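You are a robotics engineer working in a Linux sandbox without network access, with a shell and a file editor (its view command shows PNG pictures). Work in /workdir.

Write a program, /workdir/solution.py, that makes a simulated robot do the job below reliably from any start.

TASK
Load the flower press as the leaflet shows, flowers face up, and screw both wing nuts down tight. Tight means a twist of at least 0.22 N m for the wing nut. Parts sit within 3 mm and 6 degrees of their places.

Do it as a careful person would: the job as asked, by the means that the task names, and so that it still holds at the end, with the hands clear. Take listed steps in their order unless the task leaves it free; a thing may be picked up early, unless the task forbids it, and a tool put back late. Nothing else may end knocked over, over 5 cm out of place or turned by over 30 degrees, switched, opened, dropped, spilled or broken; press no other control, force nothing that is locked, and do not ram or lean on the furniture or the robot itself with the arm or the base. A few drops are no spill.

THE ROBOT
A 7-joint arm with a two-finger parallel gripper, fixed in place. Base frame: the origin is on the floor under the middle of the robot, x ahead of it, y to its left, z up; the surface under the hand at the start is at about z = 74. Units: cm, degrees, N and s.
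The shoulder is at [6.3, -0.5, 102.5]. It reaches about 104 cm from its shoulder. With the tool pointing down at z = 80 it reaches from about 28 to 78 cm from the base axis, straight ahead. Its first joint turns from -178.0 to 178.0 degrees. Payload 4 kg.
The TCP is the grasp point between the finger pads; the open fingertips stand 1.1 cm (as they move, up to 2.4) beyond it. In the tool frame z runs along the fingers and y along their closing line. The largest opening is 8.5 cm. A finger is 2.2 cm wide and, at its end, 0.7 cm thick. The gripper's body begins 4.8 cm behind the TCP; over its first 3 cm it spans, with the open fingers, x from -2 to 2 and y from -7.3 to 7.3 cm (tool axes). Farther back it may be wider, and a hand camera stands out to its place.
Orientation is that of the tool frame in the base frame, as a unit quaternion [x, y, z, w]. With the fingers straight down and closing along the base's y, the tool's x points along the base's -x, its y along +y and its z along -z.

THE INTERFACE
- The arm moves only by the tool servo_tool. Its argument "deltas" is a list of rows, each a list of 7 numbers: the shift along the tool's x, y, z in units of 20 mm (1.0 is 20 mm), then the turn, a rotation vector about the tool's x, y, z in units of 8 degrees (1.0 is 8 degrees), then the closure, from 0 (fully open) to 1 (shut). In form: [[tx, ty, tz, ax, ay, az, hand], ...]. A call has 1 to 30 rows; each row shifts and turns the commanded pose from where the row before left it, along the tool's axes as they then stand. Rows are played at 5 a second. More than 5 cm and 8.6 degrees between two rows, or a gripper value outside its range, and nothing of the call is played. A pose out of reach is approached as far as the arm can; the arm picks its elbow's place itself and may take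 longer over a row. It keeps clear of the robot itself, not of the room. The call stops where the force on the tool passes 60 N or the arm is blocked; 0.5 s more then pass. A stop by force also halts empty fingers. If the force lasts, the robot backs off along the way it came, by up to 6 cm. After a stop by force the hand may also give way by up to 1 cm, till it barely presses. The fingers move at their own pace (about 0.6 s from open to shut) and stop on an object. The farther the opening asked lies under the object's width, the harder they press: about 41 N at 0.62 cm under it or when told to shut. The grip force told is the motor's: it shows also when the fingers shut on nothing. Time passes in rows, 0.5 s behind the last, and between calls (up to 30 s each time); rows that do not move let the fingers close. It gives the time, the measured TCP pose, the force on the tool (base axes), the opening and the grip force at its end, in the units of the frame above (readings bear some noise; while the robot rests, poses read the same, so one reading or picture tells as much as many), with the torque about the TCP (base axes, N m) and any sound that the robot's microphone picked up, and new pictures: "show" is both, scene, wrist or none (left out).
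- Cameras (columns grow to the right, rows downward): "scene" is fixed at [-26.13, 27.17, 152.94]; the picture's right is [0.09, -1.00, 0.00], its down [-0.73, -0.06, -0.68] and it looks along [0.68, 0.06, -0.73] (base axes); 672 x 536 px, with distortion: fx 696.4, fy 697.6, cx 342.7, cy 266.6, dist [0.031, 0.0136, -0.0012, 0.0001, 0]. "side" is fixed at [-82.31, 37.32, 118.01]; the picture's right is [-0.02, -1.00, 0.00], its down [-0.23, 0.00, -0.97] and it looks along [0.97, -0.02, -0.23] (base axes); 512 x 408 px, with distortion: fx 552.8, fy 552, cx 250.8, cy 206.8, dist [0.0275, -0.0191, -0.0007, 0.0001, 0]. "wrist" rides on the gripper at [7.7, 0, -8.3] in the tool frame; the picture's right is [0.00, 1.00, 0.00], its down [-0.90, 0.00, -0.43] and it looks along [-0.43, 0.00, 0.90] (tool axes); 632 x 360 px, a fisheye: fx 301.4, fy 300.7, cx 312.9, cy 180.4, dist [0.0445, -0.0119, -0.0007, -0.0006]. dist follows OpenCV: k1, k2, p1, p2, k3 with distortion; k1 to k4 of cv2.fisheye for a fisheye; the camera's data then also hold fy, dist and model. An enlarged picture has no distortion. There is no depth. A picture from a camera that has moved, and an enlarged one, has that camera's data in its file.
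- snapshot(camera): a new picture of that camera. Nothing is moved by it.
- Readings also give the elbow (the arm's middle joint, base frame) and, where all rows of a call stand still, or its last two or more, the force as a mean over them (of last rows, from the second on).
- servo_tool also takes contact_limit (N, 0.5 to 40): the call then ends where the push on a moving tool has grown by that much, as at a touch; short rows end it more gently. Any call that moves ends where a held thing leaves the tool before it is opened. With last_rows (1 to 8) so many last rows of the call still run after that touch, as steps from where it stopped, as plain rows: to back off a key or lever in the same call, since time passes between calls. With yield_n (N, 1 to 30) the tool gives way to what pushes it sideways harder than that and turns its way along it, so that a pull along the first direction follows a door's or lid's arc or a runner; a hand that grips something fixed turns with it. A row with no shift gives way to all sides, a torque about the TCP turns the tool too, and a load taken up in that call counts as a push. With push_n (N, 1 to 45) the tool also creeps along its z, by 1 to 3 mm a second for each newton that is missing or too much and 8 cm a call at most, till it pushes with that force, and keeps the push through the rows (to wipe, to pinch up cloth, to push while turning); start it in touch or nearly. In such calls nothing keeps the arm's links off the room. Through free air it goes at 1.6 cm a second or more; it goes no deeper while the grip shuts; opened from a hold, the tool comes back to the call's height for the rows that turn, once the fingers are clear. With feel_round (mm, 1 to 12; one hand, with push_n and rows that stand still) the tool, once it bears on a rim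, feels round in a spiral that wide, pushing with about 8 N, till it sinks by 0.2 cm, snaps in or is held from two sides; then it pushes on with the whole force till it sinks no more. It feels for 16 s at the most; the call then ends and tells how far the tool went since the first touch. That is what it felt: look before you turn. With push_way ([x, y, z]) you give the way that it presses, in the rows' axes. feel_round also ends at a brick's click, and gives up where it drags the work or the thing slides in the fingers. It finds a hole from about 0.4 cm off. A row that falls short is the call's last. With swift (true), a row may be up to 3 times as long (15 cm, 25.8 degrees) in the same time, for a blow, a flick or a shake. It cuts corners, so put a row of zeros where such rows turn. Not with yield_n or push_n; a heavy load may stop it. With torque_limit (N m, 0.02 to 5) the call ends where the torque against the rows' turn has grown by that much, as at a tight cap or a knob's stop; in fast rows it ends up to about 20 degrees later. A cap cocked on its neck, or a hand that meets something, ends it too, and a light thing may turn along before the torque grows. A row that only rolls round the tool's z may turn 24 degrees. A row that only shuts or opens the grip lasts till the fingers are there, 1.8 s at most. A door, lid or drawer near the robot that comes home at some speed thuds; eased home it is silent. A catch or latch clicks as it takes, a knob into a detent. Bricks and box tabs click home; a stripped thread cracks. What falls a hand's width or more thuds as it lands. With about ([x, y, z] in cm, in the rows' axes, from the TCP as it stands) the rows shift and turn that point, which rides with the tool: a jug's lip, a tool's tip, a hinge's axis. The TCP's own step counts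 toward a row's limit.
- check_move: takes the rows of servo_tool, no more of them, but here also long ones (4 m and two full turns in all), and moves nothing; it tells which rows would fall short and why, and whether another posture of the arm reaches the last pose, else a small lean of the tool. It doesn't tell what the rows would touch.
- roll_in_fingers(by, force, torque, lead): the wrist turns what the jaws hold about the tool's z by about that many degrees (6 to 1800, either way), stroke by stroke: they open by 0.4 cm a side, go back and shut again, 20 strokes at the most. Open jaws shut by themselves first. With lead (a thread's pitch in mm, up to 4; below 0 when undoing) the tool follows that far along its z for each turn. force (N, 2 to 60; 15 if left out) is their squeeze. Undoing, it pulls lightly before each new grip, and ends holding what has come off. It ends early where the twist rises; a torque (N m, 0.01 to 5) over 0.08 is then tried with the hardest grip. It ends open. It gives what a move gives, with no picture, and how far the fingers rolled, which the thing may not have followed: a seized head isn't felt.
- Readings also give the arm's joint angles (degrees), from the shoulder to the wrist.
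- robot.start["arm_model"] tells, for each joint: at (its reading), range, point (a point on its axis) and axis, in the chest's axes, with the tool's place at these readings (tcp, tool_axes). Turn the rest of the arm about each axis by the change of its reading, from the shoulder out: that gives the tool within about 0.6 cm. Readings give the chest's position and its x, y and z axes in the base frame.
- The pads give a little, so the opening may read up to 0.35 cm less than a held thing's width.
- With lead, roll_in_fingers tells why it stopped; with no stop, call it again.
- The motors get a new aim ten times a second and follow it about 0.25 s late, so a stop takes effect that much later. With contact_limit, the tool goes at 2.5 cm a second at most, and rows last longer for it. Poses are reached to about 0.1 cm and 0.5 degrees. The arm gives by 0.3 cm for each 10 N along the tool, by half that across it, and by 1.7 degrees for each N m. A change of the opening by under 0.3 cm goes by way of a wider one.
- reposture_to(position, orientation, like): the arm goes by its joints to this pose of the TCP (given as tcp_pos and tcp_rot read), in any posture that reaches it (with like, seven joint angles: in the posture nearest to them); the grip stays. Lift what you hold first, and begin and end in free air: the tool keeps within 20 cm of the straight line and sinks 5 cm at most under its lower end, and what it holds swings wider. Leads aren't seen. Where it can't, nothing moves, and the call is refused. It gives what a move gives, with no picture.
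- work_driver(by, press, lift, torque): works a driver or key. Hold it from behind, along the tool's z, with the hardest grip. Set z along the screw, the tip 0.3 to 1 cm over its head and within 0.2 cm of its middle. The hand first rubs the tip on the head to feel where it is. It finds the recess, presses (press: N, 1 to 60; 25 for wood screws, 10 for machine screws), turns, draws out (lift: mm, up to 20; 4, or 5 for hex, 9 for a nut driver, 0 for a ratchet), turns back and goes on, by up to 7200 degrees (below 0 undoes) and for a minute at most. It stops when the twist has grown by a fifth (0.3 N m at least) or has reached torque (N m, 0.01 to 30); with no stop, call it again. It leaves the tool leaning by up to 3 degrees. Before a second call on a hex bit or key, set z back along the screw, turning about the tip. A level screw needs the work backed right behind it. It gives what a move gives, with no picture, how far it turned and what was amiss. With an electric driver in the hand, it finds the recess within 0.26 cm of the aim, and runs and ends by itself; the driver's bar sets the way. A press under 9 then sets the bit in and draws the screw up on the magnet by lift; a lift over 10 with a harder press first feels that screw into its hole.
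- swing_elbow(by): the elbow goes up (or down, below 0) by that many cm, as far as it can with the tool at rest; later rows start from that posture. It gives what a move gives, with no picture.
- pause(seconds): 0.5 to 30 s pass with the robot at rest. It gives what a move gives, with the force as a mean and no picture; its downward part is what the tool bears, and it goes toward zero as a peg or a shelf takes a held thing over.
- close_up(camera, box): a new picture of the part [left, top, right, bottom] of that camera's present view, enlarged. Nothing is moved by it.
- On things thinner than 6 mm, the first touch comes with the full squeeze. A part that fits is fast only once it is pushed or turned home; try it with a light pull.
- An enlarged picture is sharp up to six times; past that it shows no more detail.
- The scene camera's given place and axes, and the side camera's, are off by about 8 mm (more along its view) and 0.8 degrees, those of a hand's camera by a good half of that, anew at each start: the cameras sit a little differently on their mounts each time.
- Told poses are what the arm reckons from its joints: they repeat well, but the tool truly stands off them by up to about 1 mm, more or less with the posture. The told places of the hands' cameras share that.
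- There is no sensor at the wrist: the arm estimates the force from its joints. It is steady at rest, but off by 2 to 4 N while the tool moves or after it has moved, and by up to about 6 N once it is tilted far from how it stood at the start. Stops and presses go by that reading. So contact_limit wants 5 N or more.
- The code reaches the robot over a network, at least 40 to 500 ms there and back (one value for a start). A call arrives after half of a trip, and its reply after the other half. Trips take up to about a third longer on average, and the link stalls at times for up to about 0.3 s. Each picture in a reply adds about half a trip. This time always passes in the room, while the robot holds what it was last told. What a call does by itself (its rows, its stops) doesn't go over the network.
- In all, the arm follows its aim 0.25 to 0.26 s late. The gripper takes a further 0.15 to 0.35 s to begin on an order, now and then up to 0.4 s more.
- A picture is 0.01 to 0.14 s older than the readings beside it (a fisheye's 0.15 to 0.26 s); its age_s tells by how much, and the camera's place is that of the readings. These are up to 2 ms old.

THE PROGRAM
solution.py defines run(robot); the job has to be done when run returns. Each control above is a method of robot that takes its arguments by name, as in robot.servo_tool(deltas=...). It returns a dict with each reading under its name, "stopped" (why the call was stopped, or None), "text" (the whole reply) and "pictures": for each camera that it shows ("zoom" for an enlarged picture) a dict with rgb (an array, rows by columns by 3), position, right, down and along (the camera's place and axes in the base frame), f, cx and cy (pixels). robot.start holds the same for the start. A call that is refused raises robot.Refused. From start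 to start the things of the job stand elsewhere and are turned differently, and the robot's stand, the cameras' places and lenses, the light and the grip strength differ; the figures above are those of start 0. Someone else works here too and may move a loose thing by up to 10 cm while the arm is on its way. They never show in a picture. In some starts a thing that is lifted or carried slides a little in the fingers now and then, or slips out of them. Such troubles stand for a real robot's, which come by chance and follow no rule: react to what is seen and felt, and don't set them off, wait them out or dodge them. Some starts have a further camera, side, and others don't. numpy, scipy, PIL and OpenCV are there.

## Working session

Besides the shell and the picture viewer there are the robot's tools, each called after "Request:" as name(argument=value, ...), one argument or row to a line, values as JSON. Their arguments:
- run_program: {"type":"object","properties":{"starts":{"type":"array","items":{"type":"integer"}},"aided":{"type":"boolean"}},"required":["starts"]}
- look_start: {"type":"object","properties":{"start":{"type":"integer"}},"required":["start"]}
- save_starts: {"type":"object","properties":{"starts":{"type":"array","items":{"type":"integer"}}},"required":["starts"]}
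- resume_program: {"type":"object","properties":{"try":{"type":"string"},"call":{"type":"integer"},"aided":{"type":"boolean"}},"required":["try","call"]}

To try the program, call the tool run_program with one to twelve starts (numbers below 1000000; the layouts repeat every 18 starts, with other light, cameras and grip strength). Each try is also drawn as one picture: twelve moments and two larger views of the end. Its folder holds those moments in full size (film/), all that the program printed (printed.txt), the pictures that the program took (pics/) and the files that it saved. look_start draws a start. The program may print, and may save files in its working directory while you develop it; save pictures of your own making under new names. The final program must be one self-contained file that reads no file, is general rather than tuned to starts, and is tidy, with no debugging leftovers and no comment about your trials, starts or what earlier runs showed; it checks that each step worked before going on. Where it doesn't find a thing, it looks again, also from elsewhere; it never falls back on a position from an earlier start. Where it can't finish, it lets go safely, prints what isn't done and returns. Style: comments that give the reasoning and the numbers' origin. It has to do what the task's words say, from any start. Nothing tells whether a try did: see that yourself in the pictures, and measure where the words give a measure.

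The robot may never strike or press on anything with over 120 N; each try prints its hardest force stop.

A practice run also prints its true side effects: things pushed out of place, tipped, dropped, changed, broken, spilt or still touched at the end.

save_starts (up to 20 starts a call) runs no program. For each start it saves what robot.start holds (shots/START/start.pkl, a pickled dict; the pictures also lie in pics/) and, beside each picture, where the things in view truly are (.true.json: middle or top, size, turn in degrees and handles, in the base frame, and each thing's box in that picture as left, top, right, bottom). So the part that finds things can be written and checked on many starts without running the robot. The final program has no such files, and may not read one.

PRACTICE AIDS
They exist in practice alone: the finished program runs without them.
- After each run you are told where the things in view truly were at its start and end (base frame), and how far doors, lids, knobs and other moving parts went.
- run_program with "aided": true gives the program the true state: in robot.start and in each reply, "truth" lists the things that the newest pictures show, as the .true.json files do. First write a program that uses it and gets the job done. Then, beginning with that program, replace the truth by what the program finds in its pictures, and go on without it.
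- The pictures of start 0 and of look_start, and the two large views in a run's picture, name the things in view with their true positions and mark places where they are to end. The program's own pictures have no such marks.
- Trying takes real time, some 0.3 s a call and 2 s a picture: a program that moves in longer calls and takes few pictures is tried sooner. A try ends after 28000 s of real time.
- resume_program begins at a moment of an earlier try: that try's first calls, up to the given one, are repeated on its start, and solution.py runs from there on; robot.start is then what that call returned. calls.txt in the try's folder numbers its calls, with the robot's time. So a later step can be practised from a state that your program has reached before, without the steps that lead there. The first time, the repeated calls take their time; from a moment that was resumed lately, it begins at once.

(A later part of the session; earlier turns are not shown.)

```bash
cd /workdir; cat src/d_finding.py
```

```text
# ---------------------------------------------------------------- finding things without knowing where they are

def overhead(view, image, frame, half, cell):
    """The image as seen from straight above, on a square in the frame's plane; and where that is in sight."""
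    ticks = np.arange(-half, half + cell / 2, cell)
    points = apply(frame, np.dstack([*np.meshgrid(ticks, ticks), np.zeros((len(ticks),) * 2)]))
    shown = view.shows(points[::3, ::3].reshape(-1, 3)).reshape(points[::3, ::3].shape[:2])
    shown = cv2.resize(shown.astype(np.uint8), points.shape[:2], interpolation=cv2.INTER_NEAREST)
    return sample(image, view.project(points)), shown


def peaks(score, least, apart):
    """The rows and columns of the score's best places, best first, no two within so many cells."""
    score, found = score * (score >= cv2.dilate(score, np.ones((5, 5)))), []
    while score.max() > least and len(found) < 24:
        row, column = np.unravel_index(score.argmax(), score.shape)
        found.append((row, column))
        cv2.circle(score, (int(column), int(row)), apart, 0, -1)
    return found


def find_plates(view, frame, half):
    """Frames on the upper faces of 15 x 5 cm plates with two dark holes that lie near the frame's plane."""
    cell = 0.2
    image, shown = overhead(view, view.contrast(0.8), frame, half, cell)
    size, middle = shown.shape, (len(shown) - 1) / 2
    brightness = image[..., 0]
    hole = np.tanh((cv2.blur(brightness, (9, 9)) - cv2.blur(brightness, (3, 3))).clip(0) / 0.25)
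    hole = cv2.dilate(hole, np.ones((5, 5))) * shown

    def at(values, x, y):
        return np.roll(values, (-round(y / cell), -round(x / cell)), axis=(0, 1))

    def step(values, x, y):
        aside = np.sign([x, y]) * 0.5
        return np.tanh(np.linalg.norm(at(values, x + aside[0], y + aside[1])
                                      - at(values, x - aside[0], y - aside[1]), axis=2) / 0.4)

    best, angles = np.zeros(size, np.float32), np.zeros(size)
    for angle in range(0, 180, 5):
        warp = cv2.getRotationMatrix2D((middle, middle), angle, 1)
        turned, holes = cv2.warpAffine(image, warp, size), cv2.warpAffine(hole, warp, size)
        lengthwise, crosswise = cv2.blur(turned, (65, 3)), cv2.blur(turned, (3, 19))
        sides = sum(step(lengthwise, 0, way * 2.5) + step(crosswise, way * 7.5, 0) for way in (-1, 1))
        score = sides / 4 * np.sqrt(np.minimum(at(holes, STUD_X, 0), at(holes, -STUD_X, 0)))
        score = cv2.warpAffine(score, warp, size, flags=cv2.WARP_INVERSE_MAP | cv2.INTER_LINEAR)
        angles[score > best] = angle
        best = np.maximum(best, score)
    return [frame @ level(((column - middle) * cell, (row - middle) * cell, 0), angles[row, column])
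            for row, column in peaks(best, 0.4, 20)]


def board_from_plates(plates, z):
    """The board's frame that puts most of these plates on its risers, and how many that are."""
    places, risers = np.array([plate[:2, 3] for plate in plates]), raised(np.array(RISERS), 0)
    best = (None, 0)
    for plate, riser in itertools.product(plates, risers):
        frame = level((*plate[:2, 3], z), heading(plate[:3, 0]))
        if frame[:2, 1] @ frame[:2, 3] < 0:
            frame = frame @ turn(EZ, 180)
        frame = frame @ shift(*-riser)
        for tolerance in (4.0, 2.0):  # a plate's own heading is good to 3 degrees, or 3 cm at the other column
            gaps = np.linalg.norm(places[:, None] - apply(frame, risers)[:, :2], axis=2)
            near = gaps.min(axis=1) < tolerance
            seen, known = places[near] @ [1, 1j], risers[gaps.argmin(axis=1)[near], :2] @ [1, 1j]
            if near.sum() > 1:
                rotation = np.vdot(known - known.mean(), seen - seen.mean())
                origin = seen.mean() - np.exp(1j * np.angle(rotation)) * known.mean()
                frame = level((origin.real, origin.imag, z), np.degrees(np.angle(rotation)))
        # Only a column with both its end risers taken tells the rows apart.
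        if near.sum() > best[1] and np.ptp(known.imag) > 20:
            best = (frame, near.sum())
    return best


def plate_looks(view, face, sides=(-1, 1)):
    """Of a plate's upper face: log brightness, red/green and green/blue along its sides, and its share of pattern."""
    def logs(xs, ys):
        points = raised(np.array(list(itertools.product(xs, ys))), 0)
        return np.log(sample(view.rgb, view.project(apply(face, points))[None])[0] + 5)

    r, g, b = np.median(logs(np.arange(-7, 7.1, 0.5), 2.05 * np.array(sides)), axis=0)
    middle = logs(np.arange(-4, 4.1, 0.2), np.arange(-1.4, 1.5, 0.2))
    off_colour = np.linalg.norm(np.diff(middle) - [g - r, b - g], axis=1) > 0.15
    return np.array([(r + g + b) / 3, r - g, g - b, min(off_colour.mean(), 0.1)])


def is_plain(views, face):
    """Whether a card's face has no flowers. They give a share of 0.07 or more, the plain back 0.03 at most."""
    views = [view for view in views if view.shows(apply(face, raised(rectangle(-4, 4, -1.4, 1.4), 0))).all()]
    views.sort(key=lambda view: angle_between(view.eye - face[:3, 3], face[:3, 2]))
    return bool(views) and np.median([plate_looks(view, face)[3] for view in views[:3]]) < 0.05


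def sight_plates(views, frame, half):
    """For each plate that the views show near this plane: a list of (view, pose of its upper face, looks)."""
    plates = []
    for view in views:
        for face in find_plates(view, frame, half):
            fits = []
            for name in ("felt pad", "lid"):
                at = search(SHAPES[name], face @ shift(z=-THICKNESS[name]), view, [0.3, 0.3, 0.9, 0, 0, 3], 0.15)
                at, share = fit(SHAPES[name], at, [view], 0.25, [1, 1, 1, 5, 5, 5])
                fits.append((share, at @ shift(z=THICKNESS[name])))
                if share < 0.35:
                    break
            share, face = max(fits, key=lambda entry: entry[0])
            if share > 0.65 and view.shows(apply(face, raised(rectangle(-6, 6, -2, 2), 0))).all():
                face = face if face[:3, 0] @ frame[:3, 0] > 0 else face @ turn(EZ, 180)
                same = [seen for seen in plates if distance(seen[0][1], face) < 2.5]
                if not same:
                    plates.append([(view, face, plate_looks(view, face))])
                elif same[0][-1][0] is not view:
                    same[0].append((view, face, plate_looks(view, face)))
    return plates


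def find_fallen(views, name, frame, others):
    """Likely poses, the best first, of the upper face of such a plate that lies at any slant.

    It is sought most closely round the frame's origin: poses are drawn by lot, and the best are bettered by
    ever smaller steps. A pose is good where the plate's colour just inside its outline gives way to another;
    that counts for little where one of the other plates, which are known, accounts for it.
    """
    border = np.array([(x, y, 0, np.sign(y)) for x in np.arange(-6, 6.1, 1.5) for y in (-2.5, 2.5)]
                      + [(x, y, np.sign(x), 0) for x in (-7.5, 7.5) for y in (-1.4, 0, 1.4)])
    colour, lots = 2.5 * np.array(LOOKS[name][:2], np.float32), np.random.default_rng(0)

    unexplained = [np.ones(view.rgb.shape[:2], np.float32) for view in views]
    for (view, mask), other in itertools.product(zip(views, unexplained), others):
        corners = view.project(apply(other.at, other.shape.corners)).astype(np.int32)
        cv2.fillConvexPoly(mask, cv2.convexHull(corners), 0.4)

    def poses_of(values):
        poses = np.tile(np.eye(4), (len(values), 1, 1))
        poses[:, :3, :3] = Rotation.from_euler("xyz", values[:, 3:], degrees=True).as_matrix()
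        poses[:, :3, 3] = values[:, :3]
        return frame @ poses

    def merit(values, margin):
        poses, merits = poses_of(values), []
        points = moved(poses, raised(np.vstack([border[:, :2] + way * margin * border[:, 2:] for way in (-1, 1)]), 0))
        for view, mask in zip(views, unexplained):
            image = view.contrast(round(max(1, 0.4 * margin * view.pixels_per_cm(frame[:3, 3]))))
            pixels = view.project(points)
            inner, outer = np.split(sample(image, pixels), 2, axis=1)
            bleached = np.clip(inner[..., 1:] @ colour / (colour @ colour + 1e-6), 0.5, 1.3)[..., None] * colour
            own = np.exp(-np.square((inner[..., 1:] - bleached) / 0.35).sum(axis=2))
            own *= sample(mask, pixels[:, :len(border)])
            merits.append((own * np.tanh(np.linalg.norm(inner - outer, axis=2) / 0.3)).mean(axis=1))
        return np.sort(merits, axis=0)[-4:].mean(axis=0)  # any place shows in four views or more

    values = lots.uniform(-1, 1, (60000, 6)) ** [3, 3, 4, 3, 3, 1] * [30, 30, 6, 85, 60, 90]
    values[:, 2] += np.abs(np.sin(np.radians(values[:, 3:5]))) @ [2.5, 7.5] + 0.3  # no corner is under the board
    seeds = []
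    for value in values[np.argsort(-np.concatenate([merit(some, 0.9) for some in np.split(values, 6)]))[:3000]]:
        if len(seeds) < 24 and all(np.abs((value - seed) / [3, 3, 3, 40, 15, 20]).max() > 1 for seed in seeds):
            seeds.append(value)
    for margin in np.geomspace(0.9, 0.15, 16):
        steps = lots.normal(size=(len(seeds), 100, 6)) * np.linspace(0, margin, 100)[:, None] * [1, 1, 1, 22, 8, 8]
        tried = np.array(seeds)[:, None] + steps
        merits = merit(tried.reshape(-1, 6), margin).reshape(len(seeds), -1)
        seeds = tried[np.arange(len(seeds)), merits.argmax(axis=1)]
    return poses_of(seeds[np.argsort(-merits.max(axis=1))])


def fit_plate(name, at, views, reach):
    """As fit, for a plate in the four views that show most of it; its z is made to point up."""
    views = sorted(views, key=lambda view: -len(view.edge_points(SHAPES[name], at)[0]))[:4]
    at, share = fit(SHAPES[name], at, views, reach, [1, 1, 1, 10, 5, 5])
    return levelled(at if at[2, 2] > 0 else at @ shift(z=THICKNESS[name]) @ turn(EX, 180)), share


def tint(view, name):
    """For each pixel, how brassy (for a nut) or how red (for a buffer) it is: 0.5 on the part, 0.1 on wood."""
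    r, g, b = np.moveaxis(cv2.GaussianBlur(view.rgb, (0, 0), 0.8) + 8, 2, 0)
    return (g - b) / (g + b) if name == "wing nut" else (r - g) / (r + g)


def likeness(view, name, frame, half, cell):
    """For each cell of the overhead square, how much it looks like the middle of such a small part."""
    if name != "washer":
        image, shown = overhead(view, tint(view, name), frame, half, cell)
        return shown * (cv2.GaussianBlur(image, (0, 0), 0.25 / cell) - cv2.GaussianBlur(image, (0, 0), 1.5 / cell) / 2)
    # Steel takes any brightness, so a washer is known by an edge all round its rim and another round its hole.
    image, shown = overhead(view, view.contrast(0.8), frame, half, cell)

    def edge_round(radius, width):
        steps = [np.roll(image, np.round(way * (radius + width) / cell).astype(int), axis=(0, 1))
                 - np.roll(image, np.round(way * (radius - width) / cell).astype(int), axis=(0, 1))
                 for way in circle(1, corners=12)]
        return np.tanh(np.linalg.norm(steps, axis=3) / 0.3).mean(axis=0)

    plain = 1 - edge_round(RING_RADIUS + 0.65, 0.2)
    return shown * edge_round(RING_RADIUS, 0.25) ** 2 * np.sqrt(edge_round(0.33, 0.3) * plain) * np.exp(
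        -cv2.GaussianBlur(np.linalg.norm(image[..., 1:], axis=2), (0, 0), 0.4 / cell)) * 0.8


def find_small(views, name, frame, half):
    """The places where such a part seems to lie, the likeliest first."""
    cell = 0.125
    # Heights are not known yet, so a part's place differs by about 1 cm from view to view.
    scores = np.sort([cv2.dilate(likeness(view, name, frame, half, cell), np.ones((9, 9))) for view in views], axis=0)
    score = cv2.GaussianBlur(scores[-2:].mean(axis=0), (0, 0), 2)
    return [apply(frame, (column * cell - half, row * cell - half, 0)) for row, column in peaks(score, 0.19, 18)]


def meeting_point(views, pixels):
    """The point nearest to the lines of sight through these pixels."""
    across = [np.eye(3) - np.outer(*[unit(view.ray(pixel))] * 2) for view, pixel in zip(views, pixels)]
    return np.linalg.solve(sum(across), sum(part @ view.eye for part, view in zip(across, views)))


class Silhouette:
    """The brassy or red patch nearest to a point, to compare with what a shape would cover."""
    SIZE, PER_CM = 64, 13

    def __init__(self, view, name, point):
        self.view, self.scale = view, self.PER_CM / view.pixels_per_cm(point)
        image = tint(view, name)
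        mask = (image > max(0.27, 0.6 * np.percentile(image, 99))).astype(np.uint8)
        if name == "wing nut":  # brass that mirrors the lamp is white, and the hub's top is up to 0.7 cm from a wing
            near = cv2.distanceTransform(1 - mask, cv2.DIST_L2, 3) < 0.8 * view.pixels_per_cm(point)
            mask |= near & (view.rgb[..., 1] > np.clip(1.2 * np.percentile(view.rgb[..., 1], 85), 200, 240))
        mask = cv2.morphologyEx(mask, cv2.MORPH_CLOSE, np.ones((5, 5)))
        outlines = cv2.findContours(mask, cv2.RETR_EXTERNAL, cv2.CHAIN_APPROX_NONE)[0]
        outlines = [line[:, 0] for line in outlines if 0.8 < cv2.contourArea(line) / view.pixels_per_cm(point) ** 2 < 7]
        if not outlines:
            raise Setback(f"no {name} where one seemed to be")
        outline = min(outlines, key=lambda line: np.linalg.norm(line.mean(axis=0) - view.project(point)))
        self.mask, self.middle = self.centred([outline])

    def centred(self, outlines):
        """The area within the outlines as a small mask round its centroid, and that centroid."""
        middle = np.vstack(outlines).mean(axis=0)
        for _ in range(2):
            mask = np.zeros((self.SIZE,) * 2, np.uint8)
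            for outline in outlines:
                sixteenths = 16 * ((outline - middle) * self.scale + self.SIZE / 2)
                cv2.fillPoly(mask, [sixteenths.astype(np.int32)], 1, shift=4)
            moments = cv2.moments(mask)
            middle = middle + (np.array([moments["m10"], moments["m01"]]) / moments["m00"] - self.SIZE / 2) / self.scale
        return mask, middle

    def compare(self, shape, at):
        """The overlap with the shape once their centroids meet, and where the shape's middle then shows."""
        corners = [self.view.project(apply(at, solid.corners)).astype(np.float32) for solid in shape.solids]
        mask, middle = self.centred([cv2.convexHull(pixels)[:, 0] for pixels in corners])
        overlap = np.count_nonzero(mask & self.mask) / np.count_nonzero(mask | self.mask)
        return overlap, self.view.project(apply(at, shape.middle)) + self.middle - middle


def poses_by_silhouette(views, name, point):
    """A few poses of a nut or buffer, lying any way up, that would give its patches in two views."""
    shape = SHAPES[name]
    patches = [Silhouette(view, name, point) for view in views]
    middle = meeting_point(views, [patch.middle for patch in patches])

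    def judged(attitude):
        overlaps, pixels = zip(*[patch.compare(shape, shift(*middle) @ attitude @ shift(*-shape.middle))
                                 for patch in patches])
        return np.mean(overlaps), pixels, attitude

    def best(attitudes):
        return sorted(map(judged, attitudes), key=lambda entry: -entry[0])

    nut = name == "wing nut"  # a ring looks the same turned about its axis or upside down
    spins = range(0, 180, 20) if nut else [0]
    ranked = best(turn(EZ, way) @ turn(EY, tilt) @ turn(EZ, spin) for tilt in range(0, 181 if nut else 91, 18)
                  for way in np.linspace(0, 360, int(20 * np.sin(np.radians(tilt))) + 1, endpoint=False)
                  for spin in spins)
    poses = []
    for entry in ranked[:5] + best(turn(EZ, spin) for spin in spins)[:1]:
        for step in (8, 8, 4, 4, 2):
            entry = best([entry[2]] + [entry[2] @ turn(axis, way) for axis in np.eye(3) for way in (-step, step)])[0]
        poses.append((shift(*meeting_point(views, entry[1])) @ entry[2] @ shift(*-shape.middle), entry[0]))
    return poses


def poses_of_washer(views, place, ground, others):
    """A few poses of a washer, flat or leaning, within 3 cm of this place and not at one of the other places.

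    Each pose of a grid is lowered till it rests on the ground, and judged by the edges round its rim and its
    hole and by how grey its face is.
    """
    shape, ticks = SHAPES["washer"], np.arange(-3, 3.1, 0.15)
    spots = raised(np.array(list(itertools.product(ticks, ticks))), 0) + place
    marks = raised(np.vstack([circle(radius, corners=12) for radius in (1.13, 0.78, 0.5, 0.15)]), THICKNESS["washer"])
    underside = raised(np.vstack([circle(radius, corners=8) for radius in (0.9, 0.55)]), 0)
    found = []
    for tilt, way in [(0, 0), *itertools.product((22, 42, 58, 72), range(0, 360, 20))]:
        attitude = turn(EZ, way) @ turn(EY, tilt)
        feet = (spots[:, None] + apply(attitude, underside)).reshape(-1, 3)
        places = spots + np.outer(ground.lifts(np.eye(4), feet, 0).reshape(len(spots), -1).max(axis=1), EZ)
        merit = 1
        for view in views:
            image = view.contrast(round(0.06 * view.pixels_per_cm(place), 1))
            pixels = view.project(places[:, None] + apply(attitude, marks))
            outside, rim, brim, hole = np.split(sample(image, pixels), 4, axis=1)
            outer, inner, uneven = (np.tanh(np.linalg.norm(step, axis=2) / 0.3).mean(axis=1)
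                                    for step in (rim - outside, brim - hole, rim - brim))
            grey = np.exp(-np.linalg.norm(rim[..., 1:], axis=2).mean(axis=1))
            merit = merit * (outer + inner / 2) * (1 - uneven) * grey
        for other in others:
            merit[np.linalg.norm(places + apply(attitude, shape.middle) - other, axis=1) < 0.45] = 0
        found.append((shift(*places[merit.argmax()]) @ attitude, np.sqrt(merit.max())))
    return sorted(found, key=lambda entry: -entry[1])[:6]


def best_pose(views, name, guesses):
    """The exact pose of the small part that two close-ups show, from guesses that are (pose, merit)."""
    shape = SHAPES[name]
    spread = [1, 1, 1, 20, 20, 20 * (name == "wing nut")]
    fits = [(*fit(shape, at, views, 0.2, spread), merit) for at, merit in guesses]
    at = max(fits, key=lambda entry: entry[1] + entry[2])[0]
    # Two views tell which way up it lies. But the arm's error of up to 1 mm differs between them, so its
    # size in a single view gives the better height.
    at, share = best_of(fit(shape, at, [view], 0.2, spread) for view in views)
    if share < (0.75 if name == "washer" else SEEN):  # a washer has no colour to vouch for it
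        raise Setback(f"the {name} does not show clearly")
    if name in RINGS:  # a ring has no heading of its own: its x is laid level
        at = at if at[2, 2] > 0 else at @ shift(z=THICKNESS[name]) @ turn(EX, 180)
        at = at @ turn(EZ, heading((np.cross(EZ, at[:3, 2]) if tilt_of(at) > 5 else EX) @ at[:3, :3]))
    return levelled(at)


def undistorted(picture):
    """A fixed camera's picture as a View."""
    f, cx, cy = picture["f"], picture["cx"], picture["cy"]
    lens = np.array([[f, 0, cx], [0, picture.get("fy", f), cy], [0, 0, 1]])
    rgb = cv2.undistort(picture["rgb"], lens, np.asarray(picture.get("dist", np.zeros(5)), float), None,
                        np.array([[f, 0, cx], [0, f, cy], [0, 0, 1]]))
    return View({**picture, "rgb": rgb}, told_camera(picture))


def told_camera(picture):
    axes = np.column_stack([picture["right"], picture["down"], picture["along"]])
    return pose(Rotation.from_matrix(axes).as_matrix(), picture["position"])


def solve_mount(sightings):
    """The hand camera's true mount, but for its place along the tool, from plates seen in several views.

    sightings are those of sight_plates. With the right mount, every view of a plate puts it at one level place.
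    """
    marks = raised(rectangle(-STUD_X, STUD_X, -1.5, 1.5), 0)

    def mount(values):
        return shift(*values[:2]) @ NOMINAL_MOUNT @ pose(Rotation.from_rotvec(values[2:5] / 50).as_matrix())

    def misses(values):
        rows = []
        for seen, (x, y, z, angle) in zip(sightings, values[5:].reshape(-1, 4)):
            points = apply(level(seen[0][1][:3, 3] + [x, y, z], heading(seen[0][1][:3, 0]) + angle), marks)
            for view, at, _ in seen:
                true_to_told = view.camera @ inverse(view.tool @ mount(values))
                rows.append(view.project(apply(true_to_told, points)) - view.project(apply(at, marks)))
        return np.concatenate(rows).ravel()

    solved = least_squares(misses, np.zeros(5 + 4 * len(sightings)), loss="soft_l1", f_scale=0.3)
    return mount(solved.x), np.median(np.abs(solved.fun))
```

```bash
cd /workdir; cat src/g_job.py | sed -n 1,330p
```

```text
# ---------------------------------------------------------------- the job

# The leaflet's steps 2 to 12, as (part, its place along the press).
STEPS = [(name, 0) for name in ("felt pad", "yellow card", "felt pad", "blue card", "felt pad", "pink card",
                                "felt pad", "lid")]
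STEPS += [(name, x) for name in SMALL for x in (-STUD_X, STUD_X)]
# Hand camera views that cover the board, as the tool's x, y and heading on it, 23 cm up. Each column of
# risers is seen with three headings and from four places, which the camera's calibration needs.
SURVEY = [(-17, -6, 180), (-19, -9, 90), (-11, -6, 0), (17, -6, 0), (19, -9, 90), (11, -6, 180), (0, -7, 90)]
TRIES = 9           # for each step: three rounds of the three survey places
UNLIKE = 0.33       # how far glare and shade can put a plate's looks off those in LOOKS
CLEAR_HEIGHT = 15   # the TCP's height over the board at which the fingertips are 6 cm over the studs
STACK_TOP = BASE_THICK + sum(THICKNESS.get(name, 0) for name, x in STEPS if x >= 0)  # the washers' upper faces
CLEAR_OF_WINGS = WING_SPAN + 1.1  # the opening at which the fingers can roll round a nut
FIRST_ROLL = -155   # a nut is set on with the wrist wound back, 20 short of its limit, for a long first stroke
# The task asks for 0.22 N m. The arm reckons the twist from its joints and may be off by 0.15 N m.
STOP_TWIST = 0.4
# How far under its width each part is gripped; 0.62 gives the full 41 N. Cards buckle, so they get the least.
SQUEEZE = {"felt pad": 0.25, "yellow card": 0.2, "blue card": 0.2, "pink card": 0.2, "lid": 0.35, "buffer": 0.6,
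           "washer": 0.6, "wing nut": 1.3}
LIGHT_SQUEEZE = 0.45
# Rubber sticks on a stud's chamfer if it is 1 mm off, and one view can be wrong by that much, most of all along the
# tool's x. So after two misses the aim is shifted by these steps.
AIMS = [(0, 0), (0, 0), (-0.1, 0), (0.1, 0), (0, -0.1), (0, 0.1)]


class Job:
    def __init__(self, robot):
        self.robot, self.arm = robot, Arm(robot)
        self.board = self.press = self.held = self.in_work = None
        self.loose, self.fitted = [], []
        self.lost = []   # parts that have to be found anew, as they were last known
        self.tried = []  # the tool's poses in the tries at the present step

    # ------------------------------------------------------------ getting about

    def solids(self, without=None):
        return ([solid.placed(self.board) for solid in BOARD] + [solid.placed(self.press) for solid in PRESS]
                + [solid for part in self.loose + self.fitted if part is not without for solid in part.solids])

    def ground(self, without=None):
        return Ground(self.board, self.solids(without))

    def travel(self, target):
        """To the target in a straight line if that keeps 2 cm off everything, else up, across and down."""
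        arm, ground, points = self.arm, self.ground(), np.vstack(hand_points(round(self.arm.gap, 1)))
        lifts = [(tool[2, 3], ground.lift(tool, points, 2) + 1.5) for tool in arm.path(arm.tool, target, 1.5)]
        height = max([z + lift for z, lift in lifts if lift > 0], default=0)
        arm.go(*[arm.at_height(end, height) for end in (arm.tool, target) if end[2, 3] < height], target)

    def carry(self, *targets):
        """Takes the held part by way of these poses. It rises no sooner than it must, so that it cannot fall far."""
        arm, hold, ground = self.arm, self.held, self.ground()
        points = np.vstack([*hand_points(hold.width), *(apply(hold.at, solid.skin(1)) for solid in hold.shape.solids)])
        line = [arm.tool]
        for target in targets:
            line += arm.path(line[-1], target, 2.5)
        # Things lie up to 1.9 cm high, and may have been moved. What is known is passed with 1.2 cm to spare.
        heights = [tool[2, 3] + max(ground.lift(tool, points, 2) + 1.2,
                                    self.board[2, 3] + 2.3 - apply(tool, points)[:, 2].min()) for tool in line]
        heights = maximum_filter1d(heights, 3)
        heights = np.minimum(np.maximum.accumulate(heights), np.maximum.accumulate(heights[::-1])[::-1])
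        arm.go(*[arm.at_height(tool, height) for tool, height in zip(line, heights)], targets[-1], stride=3)

    def look(self, point, radius, without=None):
        """A close-up that knows what else may hide the things round the point."""
        view = self.arm.look(point, radius)
        line = np.linspace(point, view.eye, 12)
        view.screens += [solid.placed(shift(z=-0.1)) for solid in self.solids(without)
                         if (line @ solid.normals.T - solid.offsets).max(axis=1).min() < radius]
        return view

    def views_of(self, point, radius, without=None, attempt=0):
        """Two close-ups of a ball round the point, from 7 cm apart; a later attempt takes them from elsewhere."""
        arm, ground, solids = self.arm, self.ground(), self.solids(without)
        outward = unit(np.cross(point - arm.shoulder, EZ))
        ball = point + raised(circle(1, corners=6), 0.2)
        options = []
        for lean, way in itertools.product((0, 12, 24, 36), range(0, 360, 30)):
            centred = shift(*point) @ turn(outward, lean) @ pointing_down((0, 0, 0), heading(self.board[:3, 0]) + way)
            pair = [centred @ shift(-3.5, y, -5 - radius) for y in (-3.5, 3.5)]
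            if all(arm.reaches(tool, 135) and ground.hand_lift(tool, OPEN) < -1 for tool in pair):
                hidden = sum(solid.hides(ball, (tool @ arm.mount)[:3, 3]).mean() for tool in pair for solid in solids)
                options.append((lean / 12 + 4 * hidden + angle_between(centred[:3, 0], arm.tool[:3, 0]) / 120, pair))
        if not options:
            raise Setback("a place is out of the hand camera's reach")
        views = []
        for tool in sorted(options, key=lambda option: option[0])[3 * attempt % len(options)][1]:
            self.travel(tool)
            views.append(self.look(point, radius, without))
        return views

    # ------------------------------------------------------------ finding things

    def find_board(self):
        """Roughly, from the plates that a fixed camera shows; if need be with the arm out of its way."""
        pictures = self.robot.start["pictures"]
        for aside in (-25, 50, None):
            for camera in [name for name in ("scene", "side") if name in pictures]:
                view = undistorted(pictures[camera])
                z = TABLE_TOP + BOARD_THICK
                middle = view.on_level(view.centre, z + 1.1) if camera == "scene" else (*self.arm.tool[:2, 3], z + 1.1)
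                with contextlib.suppress(Setback):
                    return self.place_board(find_plates(view, level(middle), 55), z)
            if aside:
                self.arm.go(turn(EZ, aside) @ self.arm.tool)
                pictures = {"scene": self.arm.ask("snapshot", camera="scene")["pictures"]["scene"]}
        raise Setback("the board with the press is not in sight")

    def place_board(self, plates, z):
        board, count = board_from_plates(plates, z)
        if count < 4:
            raise Setback("too few plates lie as the board holds them")
        self.board = self.press = board

    def wide_views(self, attempt=0):
        """The board from above; a later attempt sees it from other places."""
        self.arm.grip(OPEN)
        places = SURVEY if apply(inverse(self.board), self.arm.tool[:3, 3])[0] < 0 else SURVEY[::-1]
        dx, dy = [(0, 0), (4, -4), (-4, 3)][attempt % 3]
        views = []
        for x, y, way in places:
            self.travel(self.arm.drawn_in(self.board @ pointing_down((x + dx, y + dy, 23), way)))
            views.append(self.arm.look(apply(self.arm.tool, (0, 0, 22)), 30))
        return views

    def calibrate(self, attempt):
        """Finds the hand camera's true mount and colour cast and the board's exact place; returns the views."""
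        arm = self.arm
        arm.stand_up()
        views = arm.match_readings(self.wide_views(attempt))
        plates = self.plates_in(views)
        self.place_board([seen[0][1] for seen in plates], self.board[2, 3])
        plates = [seen for seen in plates if len(seen) > 1]
        mount, miss = solve_mount(plates)
        if miss > 0.6:
            raise Setback("the hand camera's views do not agree")
        # Turning the hand cannot tell the camera's place along the tool, but the fingertips in the picture do.
        arm.mount = mount
        arm.grip(6.0)
        view = arm.look(apply(arm.tool, (1, 0, 1)), 5)
        view.screens = []
        for z in np.arange(-1.6, 1.7, 0.2):  # going out along the plain pads, the first edge is their end
            at, share = fit(fingertip_shape(arm.gap), view.tool @ shift(z=z), [view], 0.2, [0, 0, 1, 0, 0, 0])
            if share > 0.8:
                break
        else:
            raise Setback("the fingertips do not show clearly")
        arm.grip(OPEN)
        arm.mount = inverse(at) @ view.tool @ mount
        # Half of the plates are grey felt, and the others' colours lie to both sides of that.
        red, blue = np.median([self.looks(seen)[:2] for seen in plates], axis=0)
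        arm.white = arm.white * np.exp([red, 0, -blue])
        return [arm.view(view.picture) for view in views]

    def on_press(self, place):
        return np.abs(apply(inverse(self.press), place)[:2] / (8, 3)).max() < 1

    def on_leaflet(self, place):
        """What seems to lie there is one of the leaflet's drawings."""
        x, y, _ = apply(inverse(self.board), place)
        return abs(x) < 24 and y > LEAFLET_Y

    def plates_in(self, views):
        """The sightings of all loose plates."""
        return [seen for seen in sight_plates(views, self.board @ shift(0, -5, RISER_HEIGHT + 0.3), 40)
                if not self.on_press(seen[0][1][:3, 3]) and not self.on_leaflet(seen[0][1][:3, 3])]

    @staticmethod
    def looks(seen):
        """A plate's colours in its darkest view, as glare bleaches them, and its pattern."""
        return np.append(min((looks for _, _, looks in seen), key=lambda looks: looks[0])[1:3],
                         np.mean([looks[3] for _, _, looks in seen]))

    def unlike(self, seen, name):
        return np.linalg.norm(self.looks(seen) - LOOKS[name])

    def wanted(self, names):
        """One entry for each part with one of these names that is not in the press yet."""
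        return [name for name, _ in STEPS[len(self.fitted):] if name in names]

    def note_plates(self, views):
        """Notes the plates that lie flat and free, sharing out the names by their looks."""
        def fitted_as(name, seen):
            return best_of(fit_plate(name, face @ shift(z=-THICKNESS[name]), views, 0.4) for _, face, _ in seen)

        # A table's edge can pass for a plate in one view. In four it meets under 0.6 of the edges, a plate over 0.8.
        plates = [seen for seen in self.plates_in(views)
                  if any(fitted_as(name, seen)[1] > 0.7 for name in ("felt pad", "lid"))]
        names = self.wanted(PLATES)
        unlike = np.array([[self.unlike(seen, name) for name in names] for seen in plates])
        for row, column in zip(*linear_sum_assignment(unlike.reshape(-1, len(names)) ** 2)):
            at, share = fitted_as(names[column], plates[row])
            if share > 0.55 and unlike[row, column] < UNLIKE:
                self.loose.append(Part(names[column], at))

    def check_plates(self, views):
        """Forgets the loose plates that are no longer where they were, and follows those that were only nudged."""
        for part in [part for part in self.loose if part.name in PLATES]:
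            at, share = fit_plate(part.name, part.at, views, 0.6)
            if share > 0.7:
                part.at = at
            elif share < 0.3:  # with more than that it is rather covered than gone
                self.loose.remove(part)

    def note_fallen(self, views, name, place):
        """Finds a plate that has slipped or been shifted, most likely near this place; it may lean on something."""
        others = [part for part in self.loose if part.name in PLATES]
        known = [part.at @ shift(z=THICKNESS[part.name]) for part in others] + [self.seat(0)]

        def is_new(face):
            """It is no known plate, no layer of the stack and no drawing."""
            x, y, z = apply(inverse(self.seat(0)), face[:3, 3])
            if np.hypot(x, y) < 2 and z < 0:
                return False
            return not self.on_leaflet(face[:3, 3]) and all(
                distance(face, other) > 0.6 or abs(face[:3, 0] @ other[:3, 0]) < 0.99 for other in known)

        def judged(face, doubt):
            at, share = fit_plate(name, face @ shift(z=-THICKNESS[name]), views, 0.3)
            return at, (share - doubt) * is_new(at @ shift(z=THICKNESS[name]))

        near = find_fallen(views, name, level((*place[:2], self.board[2, 3]), heading(self.board[:3, 0])), others)
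        fits = [judged(face, 0.015 * rank) for rank, face in enumerate(filter(is_new, near))]
        # One that lies flat shows anywhere on the board. It may be another that was shifted, so it counts for less.
        sought = [other for other in PLATES if self.missing(other)]
        for seen in self.plates_in(views):
            if self.unlike(seen, name) <= min(UNLIKE, *(self.unlike(seen, other) for other in sought)):
                fits += [judged(face, 0.2) for _, face, _ in seen if is_new(face)]
        at, share = best_of(fits + [(None, 0)])
        if share < 0.45:
            raise Setback(f"the {name} is not in sight")
        at = at if at[:3, 0] @ self.board[:3, 0] > 0 else at @ turn(EZ, 180)
        self.loose.append(Part(name, at, name in CARDS and is_plain(views, at @ shift(z=THICKNESS[name]))))
        return self.loose[-1]

    def missing(self, name):
        """How many parts of this name are still wanted and not known to lie anywhere."""
        return len(self.wanted([name])) - sum(part.name == name for part in self.loose)

    def note_small(self, views, name, attempt):
        """Looks closely for the missing parts of this name: where they were last, and where the views suggest."""
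        def is_new(place, apart):
            twins = [part for part in self.loose + self.fitted if part.name == name]
            return all(np.linalg.norm(place - part.middle) > apart for part in twins)

        count = self.missing(name)
        if not count:
            return
        last = [part.middle for part in self.lost if part.name == name][::-1][:2]
        last = [place + (self.ground().lift(np.eye(4), [place], 0) + 0.5) * EZ for place in last]
        # A part that has slipped from the fingers may lie on the stack as well as on the board.
        low = [place for place in find_small(views, name, self.board @ shift(0, -5, 0.6), 40)
               if not self.on_press(place) and not self.on_leaflet(place) and is_new(place, 1.5)]
        high = [place for place in find_small(views, name, self.seat(0) @ shift(z=0.6), 10)
                if self.on_press(place) and is_new(place, 1.2)]
        for place in last[:count] + low[:count] + high[:1] + low[count:count + 2] + last[1:]:
            if self.missing(name) and is_new(place, 1):
                with contextlib.suppress(Setback):
                    part = self.inspect(name, place, attempt)
                    if is_new(part.middle, 0.4) and not (name == "wing nut" and self.on_stud(part.at)):
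                        self.loose.append(part)

    def inspect(self, name, place, attempt=0):
        """The small part that lies near this place. Glare may spoil a pair of views, so it is tried from two sides."""
        def from_side(side):
            views = self.views_of(place, 3.5, attempt=side)
            if name != "washer":
                return Part(name, best_pose(views, name, poses_by_silhouette(views, name, place)))
            others = [part.middle for part in self.loose + self.fitted if part.name in RINGS]
            return Part(name, best_pose(views, name, poses_of_washer(views, place, self.ground(), others)))

        try:
            return from_side(attempt)
        except Setback:
            return from_side(attempt + 1)

    def prepare(self, attempt):
        self.loose = []
        views = self.calibrate(attempt)
        self.note_plates(views)
        if self.loose:
            plates = [part.at for part in self.loose]
            self.place_board(plates, np.median([at[2, 3] for at in plates]) - RISER_HEIGHT)
        self.find_studs(attempt)
        for name in SMALL:
            self.note_small(views, name, attempt)

    def find_studs(self, attempt):
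        views = self.views_of(apply(self.press, (0, 0, STUD_TOP - 2)), 8.5, attempt=attempt)
        for view in views:
            view.screens = view.screens[:8]
        at = search(STUDS, self.press, views[0], [0.4, 0.4, 0, 0, 0, 2], 0.06)
        at, share = fit(STUDS, at, views, 0.12, [1, 1, 0.02, 0, 0, 5])
        if share < 0.5:
            raise Setback("the studs do not show clearly")
        self.press = at

    # ------------------------------------------------------------ moving a part

    def seat(self, x):
        """Where the next part comes to rest at this place along the press."""
        under = [THICKNESS.get(name, 0) for name, place in STEPS[:len(self.fitted)] if place in (0, x)]
        return self.press @ shift(x, 0, BASE_THICK + sum(under))

    def release_pose(self, hold, seat, ground):
        """The pose at which the held part is let go on the studs, or None if the hand cannot bring it there.

        A nut is set on the stud's tip. Other parts go down till the fingertips are just over the stack.
        """
        arm, tip = self.arm, self.press[2, 3] + STUD_TOP
        steepest = {"wing nut": 8, "buffer": 30, "washer": 53}.get(hold.name, 45)
        if hold.face_down or angle_between(hold.at[:3, 2], -EZ) > steepest:
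            return None
        if hold.name == "wing nut":
            at = shift(z=tip - seat[2, 3]) @ seat
            return at @ turn(EZ, arm.roll(hold.tool(at)) - FIRST_ROLL)
        options = [seat] if hold.name in PLATES else [seat @ turn(EZ, way) for way in range(0, 360, 20)]
        for at in sorted(options, key=lambda at: angle_between(hold.tool(at)[:3, 0], arm.tool[:3, 0])):
            at = shift(z=max(0.0, hold.lift(ground, at)) + 0.1) @ at
            if at[2, 3] < tip - 0.3 and all(arm.reaches(shift(z=z) @ hold.tool(at), 140) for z in (0, 6)):
                return at
        return None

    def tipping_pose(self, hold, ground):
        """The tool's pose that stands a card on a free riser at the least slant, its other face up; or None.

        The hand has to hold it at one end and to lean away from the other. By leaning the opposite way it then
```

```bash
cd /workdir; cat src/g_job.py | sed -n 331,640p
```

```text
        turns the card well past the vertical.
        """
        along, across, _ = hold.at[2, :3]
        free_end = hold.at @ shift(7.5 * np.sign(along)) @ turn(EY if along > 0 else EX, 180)  # its x toward the hand
        if abs(along) < 0.6 or abs(across) > 0.1 or np.linalg.norm(free_end[:3, 3]) < 13:
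            return None
        places = self.free_places(hold, ground)
        for slant, place in itertools.product(range(45, 76, 5), places):
            tool = place @ shift(RISER[0] + 0.8, 0, 0.1) @ turn(EY, -slant) @ inverse(free_end)
            if ground.hand_lift(tool, hold.opening) < -1 and all(self.arm.reaches(shift(z=z) @ tool) for z in (0, 6)):
                return tool
        return None

    def free_places(self, hold, ground):
        """Where the held part can be set down: a plate on a riser, a small part in the board's near middle."""
        if hold.name in PLATES:
            places = [self.board @ level((x, y, RISER_HEIGHT), way) for x, y in RISERS for way in (0, 180)]
            return [place for place in places if ground.lift(place, hold.shape.corners * (1, 1, 0), 0.8) < 0.1]
        places = [self.board @ shift(x, y) for x in range(-12, 13, 2) for y in range(-18, 3, 2)]
        return [place for place in places if ground.lift(place, np.zeros((1, 3)), 2.8) < 0.1]

    @staticmethod
    def find_again(part, views, least=SEEN):
        """Betters a loose part's pose by close-ups; returns the step from the old pose to the new."""
        at, share = best_of(fit(part.shape, at, [view], 0.2, [1, 1, 1, 5, 5, 5 * (part.name not in RINGS)])
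                            for view in views
                            for at in (part.at, search(part.shape, part.at, view, [0.3, 0.3, 0.3, 0, 0, 0], 0.07)))
        if share < least:
            raise Setback(f"the {part.name} is no longer where it was")
        step, part.at = levelled(at) @ inverse(part.at), levelled(at)
        return step

    def shove(self, part, ground):
        """Pushes a part with the shut fingers to where it has more room. It may turn, so it has to be found anew."""
        arm = self.arm
        arm.grip(OPEN)
        self.find_again(part, self.views_of(part.middle, part.shape.radius + 1.5, without=part))
        push = choose_push(part, arm, ground)
        if push is None:
            return
        start, step = push
        arm.grip(SHUT)
        self.travel(shift(z=4) @ start)
        if arm.creep(shift(z=0.15) @ start):
            raise Setback(f"the fingers met something behind the {part.name}")
        arm.settle(shift(z=-0.1) @ start)  # the fingertips graze the ground, or they would pass over a washer
        arm.creep(shift(*step) @ arm.tool)
        part.at = shift(*(arm.tool - start)[:2, 3]) @ part.at
        back = shift(*-0.4 * unit(step), 0.2) @ arm.tool
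        arm.go(back, shift(z=3.8) @ back, stride=1)

    def take(self, part, seat):
        arm, ground = self.arm, self.ground(without=part)
        # The part's own height is known better than the board's, so what it lies on is set to meet it.
        sunk = ground.lift(part.at, part.shape.corners, 0)
        if abs(sunk) < 0.2:
            ground.to_board = shift(z=sunk) @ ground.to_board

        def next_step(hold):
            tool = hold.tool(part.at)
            cost = 1.5 * sum(distance(tool, other) < 1.2 and angle_between(tool[:3, 1], other[:3, 1]) < 6
                             for other in self.tried)
            if self.release_pose(hold, seat, ground) is not None:
                return cost
            if hold.face_down:
                return cost + 8 * (self.tipping_pose(hold, ground) is None)
            lean = hold.lean_left()
            return cost + (10 if lean is None else 1.5 + lean / 16)

        grasp = choose_grasp(part, arm, ground, next_step)
        if grasp is None:
            self.shove(part, ground)
            raise Setback(f"there was no room to take the {part.name}")
        hold, tool = grasp
        self.tried.append(hold.tool(part.at))
        arm.grip(hold.opening)
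        self.travel(tool @ shift(z=-3))
        view = self.look(part.middle, part.shape.radius + 1, without=part)
        # On its riser a plate meets 0.94 of its edges or more, and still 0.7 if it has been slid along.
        tool = self.find_again(part, [view], 0.8 if part.name in PLATES and len(self.tried) == 1 else SEEN) @ tool
        if arm.creep(tool @ shift(z=-0.15)):
            raise Setback(f"the fingers met something on the way to the {part.name}")
        # A toppled nut's wings lie so low that the fingertips have to graze the ground. It is held by its edges
        # only, and would spring from a hard grip.
        toppled = part.name == "wing nut" and tilt_of(part.at) > 75
        arm.settle(shift(z=-0.1 * toppled) @ tool)
        arm.grip(hold.width - (LIGHT_SQUEEZE if toppled else SQUEEZE[part.name]))
        if not arm.gripping or abs(arm.gap - hold.width) > 0.5:
            raise Setback(f"the fingers did not close on the {part.name}")
        error = inverse(arm.tool) @ tool
        hold.at = shift(error[0, 3], 0, error[2, 3]) @ hold.at
        self.loose.remove(part)
        self.held = hold
        self.lift_off()

    def lift_off(self):
        """Lifts the part just taken. A plate that hangs on a stud is levelled first, or it would lift the press."""
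        arm, hold = self.arm, self.held
        at, ways = arm.tool @ hold.at, []
        for x, stud in itertools.product((-STUD_X, STUD_X), repeat=2):
            hole = apply(at, (x, 0, 0))
            if hold.name in PLATES and np.linalg.norm((hole - self.seat(stud)[:3, 3])[:2]) < 0.5:
                top = apply(at, hold.shape.corners)[:, 2].max()
                ways = [hold.tool(level((*hole[:2], top), heading(at[:3, 0])) @ shift(-x))]
        arm.go(*ways, shift(z=3 if ways else 1.5) @ (ways or [arm.tool])[0], stride=1)
        if not arm.gripping:
            raise Setback(f"the {hold.name} has slipped from the fingers")

    def look_in_hand(self):
        """Finds the held part anew, as it may have slid or swung between the pads; returns the view."""
        arm, hold = self.arm, self.held
        if not arm.gripping:
            raise Setback(f"the {hold.name} has slipped from the fingers")
        plate, at = hold.name in PLATES, arm.tool @ hold.at
        if hold.name in RINGS:  # like the other parts, it then has its y along the closing line
            at = at @ turn(EZ, heading(hold.at[1, :3]) - 90)
        view = arm.look(apply(at, hold.shape.middle) - (0 if plate else 0.8 * EZ), 9 if plate else 3.4)
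        closing = np.eye(3)[np.abs(arm.tool[:3, 1] @ at[:3, :3]).argmax()]
        spread = [1, 1, 1, *20 * closing + 4] * np.append(np.ones(5), hold.name not in RINGS)

        def within_pads(poses):
            """A small part's middle is at most half its height off the pads; what looks alike beyond is another."""
            x, _, z = moved(inverse(view.tool) @ poses, [hold.shape.middle])[:, 0].T
            off = np.hypot(np.maximum(np.abs(x) - 1.1, 0), np.maximum(z - fingertip(arm.gap), 0))
            return plate | (off < hold.shape.middle[2] + 0.4)

        fits = [fit(hold.shape, at, [view], 0.2, spread)]
        if fits[0][1] < 0.8:
            swings = [closing * step * (4 if plate else 12) for step in range(-6, 7)]
            for swing in swings + [EZ * spin for spin in (-30, -15, 15, 30) if hold.name == "wing nut"]:
                near = search(hold.shape, at @ nudged(hold.shape, [0, 0, 0, *swing])[0], view,
                              [*1.5 * (1 - closing), 0, 0, 0], 0.1, within_pads)
                near, share = fit(hold.shape, near, [view], 0.2, spread)
                # A washer swung by 70 degrees has the same outline again, so the smaller swing is preferred.
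                fits.append((near, share - 0.002 * angle_between(near[:3, 2], at[:3, 2])))
        found, share = best_of(fits)
        if share < SEEN - 0.1:
            raise Setback(f"the {hold.name} does not show in the hand")
        hold.at = inverse(view.tool) @ found
        return view

    def sight_stud(self, tool, x):
        """From this pose, drawn back till the camera sees past the held part, finds both that and the stud anew."""
        arm, hold = self.arm, self.held
        tip = apply(self.press, raised(circle(0.6, (x, 0), 8), STUD_TOP))
        for _ in range(10):
            eye = (tool @ arm.mount)[:3, 3]
            if not any(solid.placed(tool @ hold.at).hides(tip, eye).any() for solid in hold.shape.solids):
                break
            tool = shift(*-0.3 * unit(tool[:3, 0] * (1, 1, 0))) @ tool
        self.carry(tool)
        view = self.look_in_hand()
        view.screens += [solid.placed(view.tool @ hold.at) for solid in hold.shape.solids]
        stud = search(STUD, self.press @ shift(x), view, [0.2, 0.2, 0, 0, 0, 0], 0.03)
        stud, share = fit(STUD, stud, [view], 0.06, [1, 1, 0, 0, 0, 0])
        if share > 0.5:
            self.press = stud @ shift(-x)

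    def thread_on(self, x):
        """Brings the held part down over the stud or studs; says whether the hand could hold it that way."""
        arm, hold, plate = self.arm, self.held, self.held.name in PLATES
        for aim in AIMS:
            end = self.release_pose(hold, self.seat(x), self.ground())
            if end is None:
                return False

            def tool_at(height):
                """The tool's pose that has the part's underside so far over the studs' tips."""
                return hold.tool(shift(z=self.press[2, 3] + STUD_TOP + height - end[2, 3]) @ end)

            planned = hold.at
            if plate:
                # It comes over the studs end first: a plate that falls on them sideways may turn over.
                along = apply(inverse(self.press), (arm.tool @ hold.at)[:3, 3])[0]
                in_line = arm.drawn_in(shift(*np.sign(along) * 17 * self.press[:3, 0]) @ tool_at(-3))
                self.carry(*([in_line] if abs(along) > 12 else []), tool_at(1.3))
                self.look_in_hand()
            else:
                self.sight_stud(tool_at(1.5), x)
            if angle_between(hold.at[:3, 2], planned[:3, 2]) > 5:  # it has swung, so the hand leans and looks again
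                continue
            end = self.release_pose(hold, self.seat(x), self.ground())
            if end is None:
                return False
            end = shift(*apply(turn(EZ, heading(arm.tool[:3, 0])), (*aim, 0))) @ end
            arm.go(tool_at(0.3), stride=1)
            arm.settle(tool_at(0.25))
            if self.start_nut(x) if hold.name == "wing nut" else self.slide_down(end):
                return True
            arm.go(shift(z=2) @ arm.tool, stride=1)
        raise Setback(f"the {hold.name} does not go onto the studs")

    def slide_down(self, end):
        """Lowers the held part over the studs' tips and on to its end pose; says whether it went on."""
        arm, hold, before = self.arm, self.held, self.held.at
        rest = max(0.0, self.press[2, 3] + STUD_TOP - 1 - end[2, 3])
        # A part that misses a stud is stopped by it, or gives way in the fingers; 1 cm down that shows.
        if arm.creep(hold.tool(shift(z=rest) @ end), stride=0.2, limit=6):
            return False
        self.look_in_hand()
        gave = apply(hold.at, hold.shape.middle) - apply(before, hold.shape.middle)
        swung = angle_between(hold.at[:3, 2], before[:3, 2])
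        if np.linalg.norm(gave) > 0.35 or swung > (2.5 if hold.name in PLATES else 9):
            return False
        hold.at = before
        if rest:
            arm.creep(hold.tool(end))
        return True

    def let_go(self, rise=3):
        """Opens and rises; returns the part as it was left."""
        hold, self.held = self.held, None
        part = self.in_work = Part(hold.name, self.arm.tool @ hold.at, hold.face_down)
        self.arm.grip(hold.opening)
        if rise:
            self.arm.go(shift(z=rise) @ self.arm.tool, stride=1.5)
        return part

    def lay_down(self, slowly_from=2):
        """Sets the held part on a free place, upright if the hand can turn it so far, to take it anew."""
        arm, hold, ground = self.arm, self.held, self.ground()
        if hold.name in PLATES:  # let go at a slant on a riser's edge, it tips down onto the riser
            ways, support = [hold.resting(lean) for lean in range(0, 49, 8)], raised(rectangle(*RISER), 0)
        else:
            lean, support = hold.lean_left(), hold.shape.corners
            if lean is None:
                # It stays as it hangs under upright fingers, closing toward the robot: the hand can then lean
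                # along the board, where it has the most room.
                ways = [pointing_down((0, 0, 0), way) @ pose(hold.at[:3, :3]) for way in (0, 180)]
            else:
                ways = [turn(EZ, way) @ hold.resting(lean) for way in range(0, 360, 30)]
        options = []
        for place, way in itertools.product(self.free_places(hold, ground), ways):
            at = place @ shift(z=0.05 - apply(way, support)[:, 2].min()) @ way
            rise, tool = max(0.0, hold.lift(ground, at)), hold.tool(at)
            if rise < hold.drop + 0.1 and arm.reaches(tool, 135) and arm.reaches(shift(z=6) @ tool, 135):
                cost = (distance(place, self.board @ shift(y=-13)) / 20 + abs(arm.roll(tool)) / 150 + 3 * rise
                        + tilt_of(way) / 5 + angle_between(place[:3, 0], self.board[:3, 0]) / 60)
                options.append((cost, shift(z=rise) @ tool, place))
        if not options:
            raise Setback(f"no free place for the {hold.name}")
        _, tool, place = min(options, key=lambda option: option[0])
        self.carry(arm.drawn_in(shift(z=slowly_from) @ tool))
        part = self.set_down(tool)
        if hold.name in PLATES:
            part.at = place
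        return part

    def set_down(self, tool):
        """Lets go at this pose, or at a touch on the way; leaves along the fingers, as one may be under the part."""
        arm = self.arm
        if not arm.creep(tool):
            arm.settle(tool)
        part = self.let_go(0)
        arm.go(arm.drawn_in(arm.tool @ shift(z=-3)), stride=1)
        return part

    def turn_over(self):
        """Lets the held card tip onto a riser with its other face up; says whether the hand could do that."""
        arm, tool = self.arm, self.tipping_pose(self.held, self.ground())
        if tool is not None:
            upright = shift(*arm.tool[:3, 3]) @ least_turn(arm.tool[:3, 2], -EZ) @ pose(arm.tool[:3, :3])
            self.carry(arm.drawn_in(upright), shift(z=3) @ tool)
            self.set_down(tool)
        return tool is not None

    def look_at_seat(self, x, radius, attempt):
        """A close-up from over the press; a later attempt has the light from another side."""
        arm = self.arm
        arm.grip(OPEN)
        way = heading(arm.tool[:3, 0]) if attempt == 0 else heading(self.press[:3, 0]) + 90 * attempt
        for way in (way, way + 90, way + 180):
            over = pointing_down(apply(self.press, (x, 0, STUD_TOP + 7)), way) @ shift(-2)
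            if arm.reaches(over, 160):
                break
        self.travel(over)
        return arm.look(apply(self.press, (x, 0, STUD_TOP - 1.5)), radius)

    def check_seated(self, name, x, attempt):
        """The pose of the plate or ring, if it lies on its seat."""
        seat, plate = self.seat(x), name in PLATES
        view = self.look_at_seat(x, 9 if plate else 3, attempt)
        if plate:
            press, share = fit(STUDS, self.press, [view], 0.15, [1, 1, 0, 0, 0, 5])
            if share > 0.5:
                self.press, seat = press, press @ inverse(self.press) @ seat
        at, share = fit(SHAPES[name], seat, [view], 0.15, [1, 1, 0.3, 1, 1, 5 * plate])
        # The part under it has the same outline, so the colour on top has to be the right one as well.
        face = at @ shift(z=THICKNESS[name])
        if plate:
            under = self.fitted[-1].name if self.fitted else "lid"  # the base is of the lid's wood
            # After a slip it may lean on the studs and cover one side only, so each side is then judged by itself.
            looks = np.array([plate_looks(view, face, sides)[1:] for sides in ([[-1], [1]] if attempt else [[-1, 1]])])
            right = all(np.linalg.norm(looks - LOOKS[name], axis=1) < np.linalg.norm(looks - LOOKS[under], axis=1))
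            right &= name == "lid" or (looks[:, 2].min() > 0.02) == (name != "felt pad")  # glare spares the flowers
        else:
            redness = np.median(sample(tint(view, "buffer"), view.project(apply(face, raised(circle(0.65), 0)))[None]))
            right = (redness > 0.25) == (name == "buffer")
        if share < 0.65 or distance(at, seat) > 0.3 or at[2, 3] < seat[2, 3] - 0.16 or tilt_of(at) > 2.5 or not right:
            raise Setback(f"the {name} does not lie on its seat")
        return seat
```

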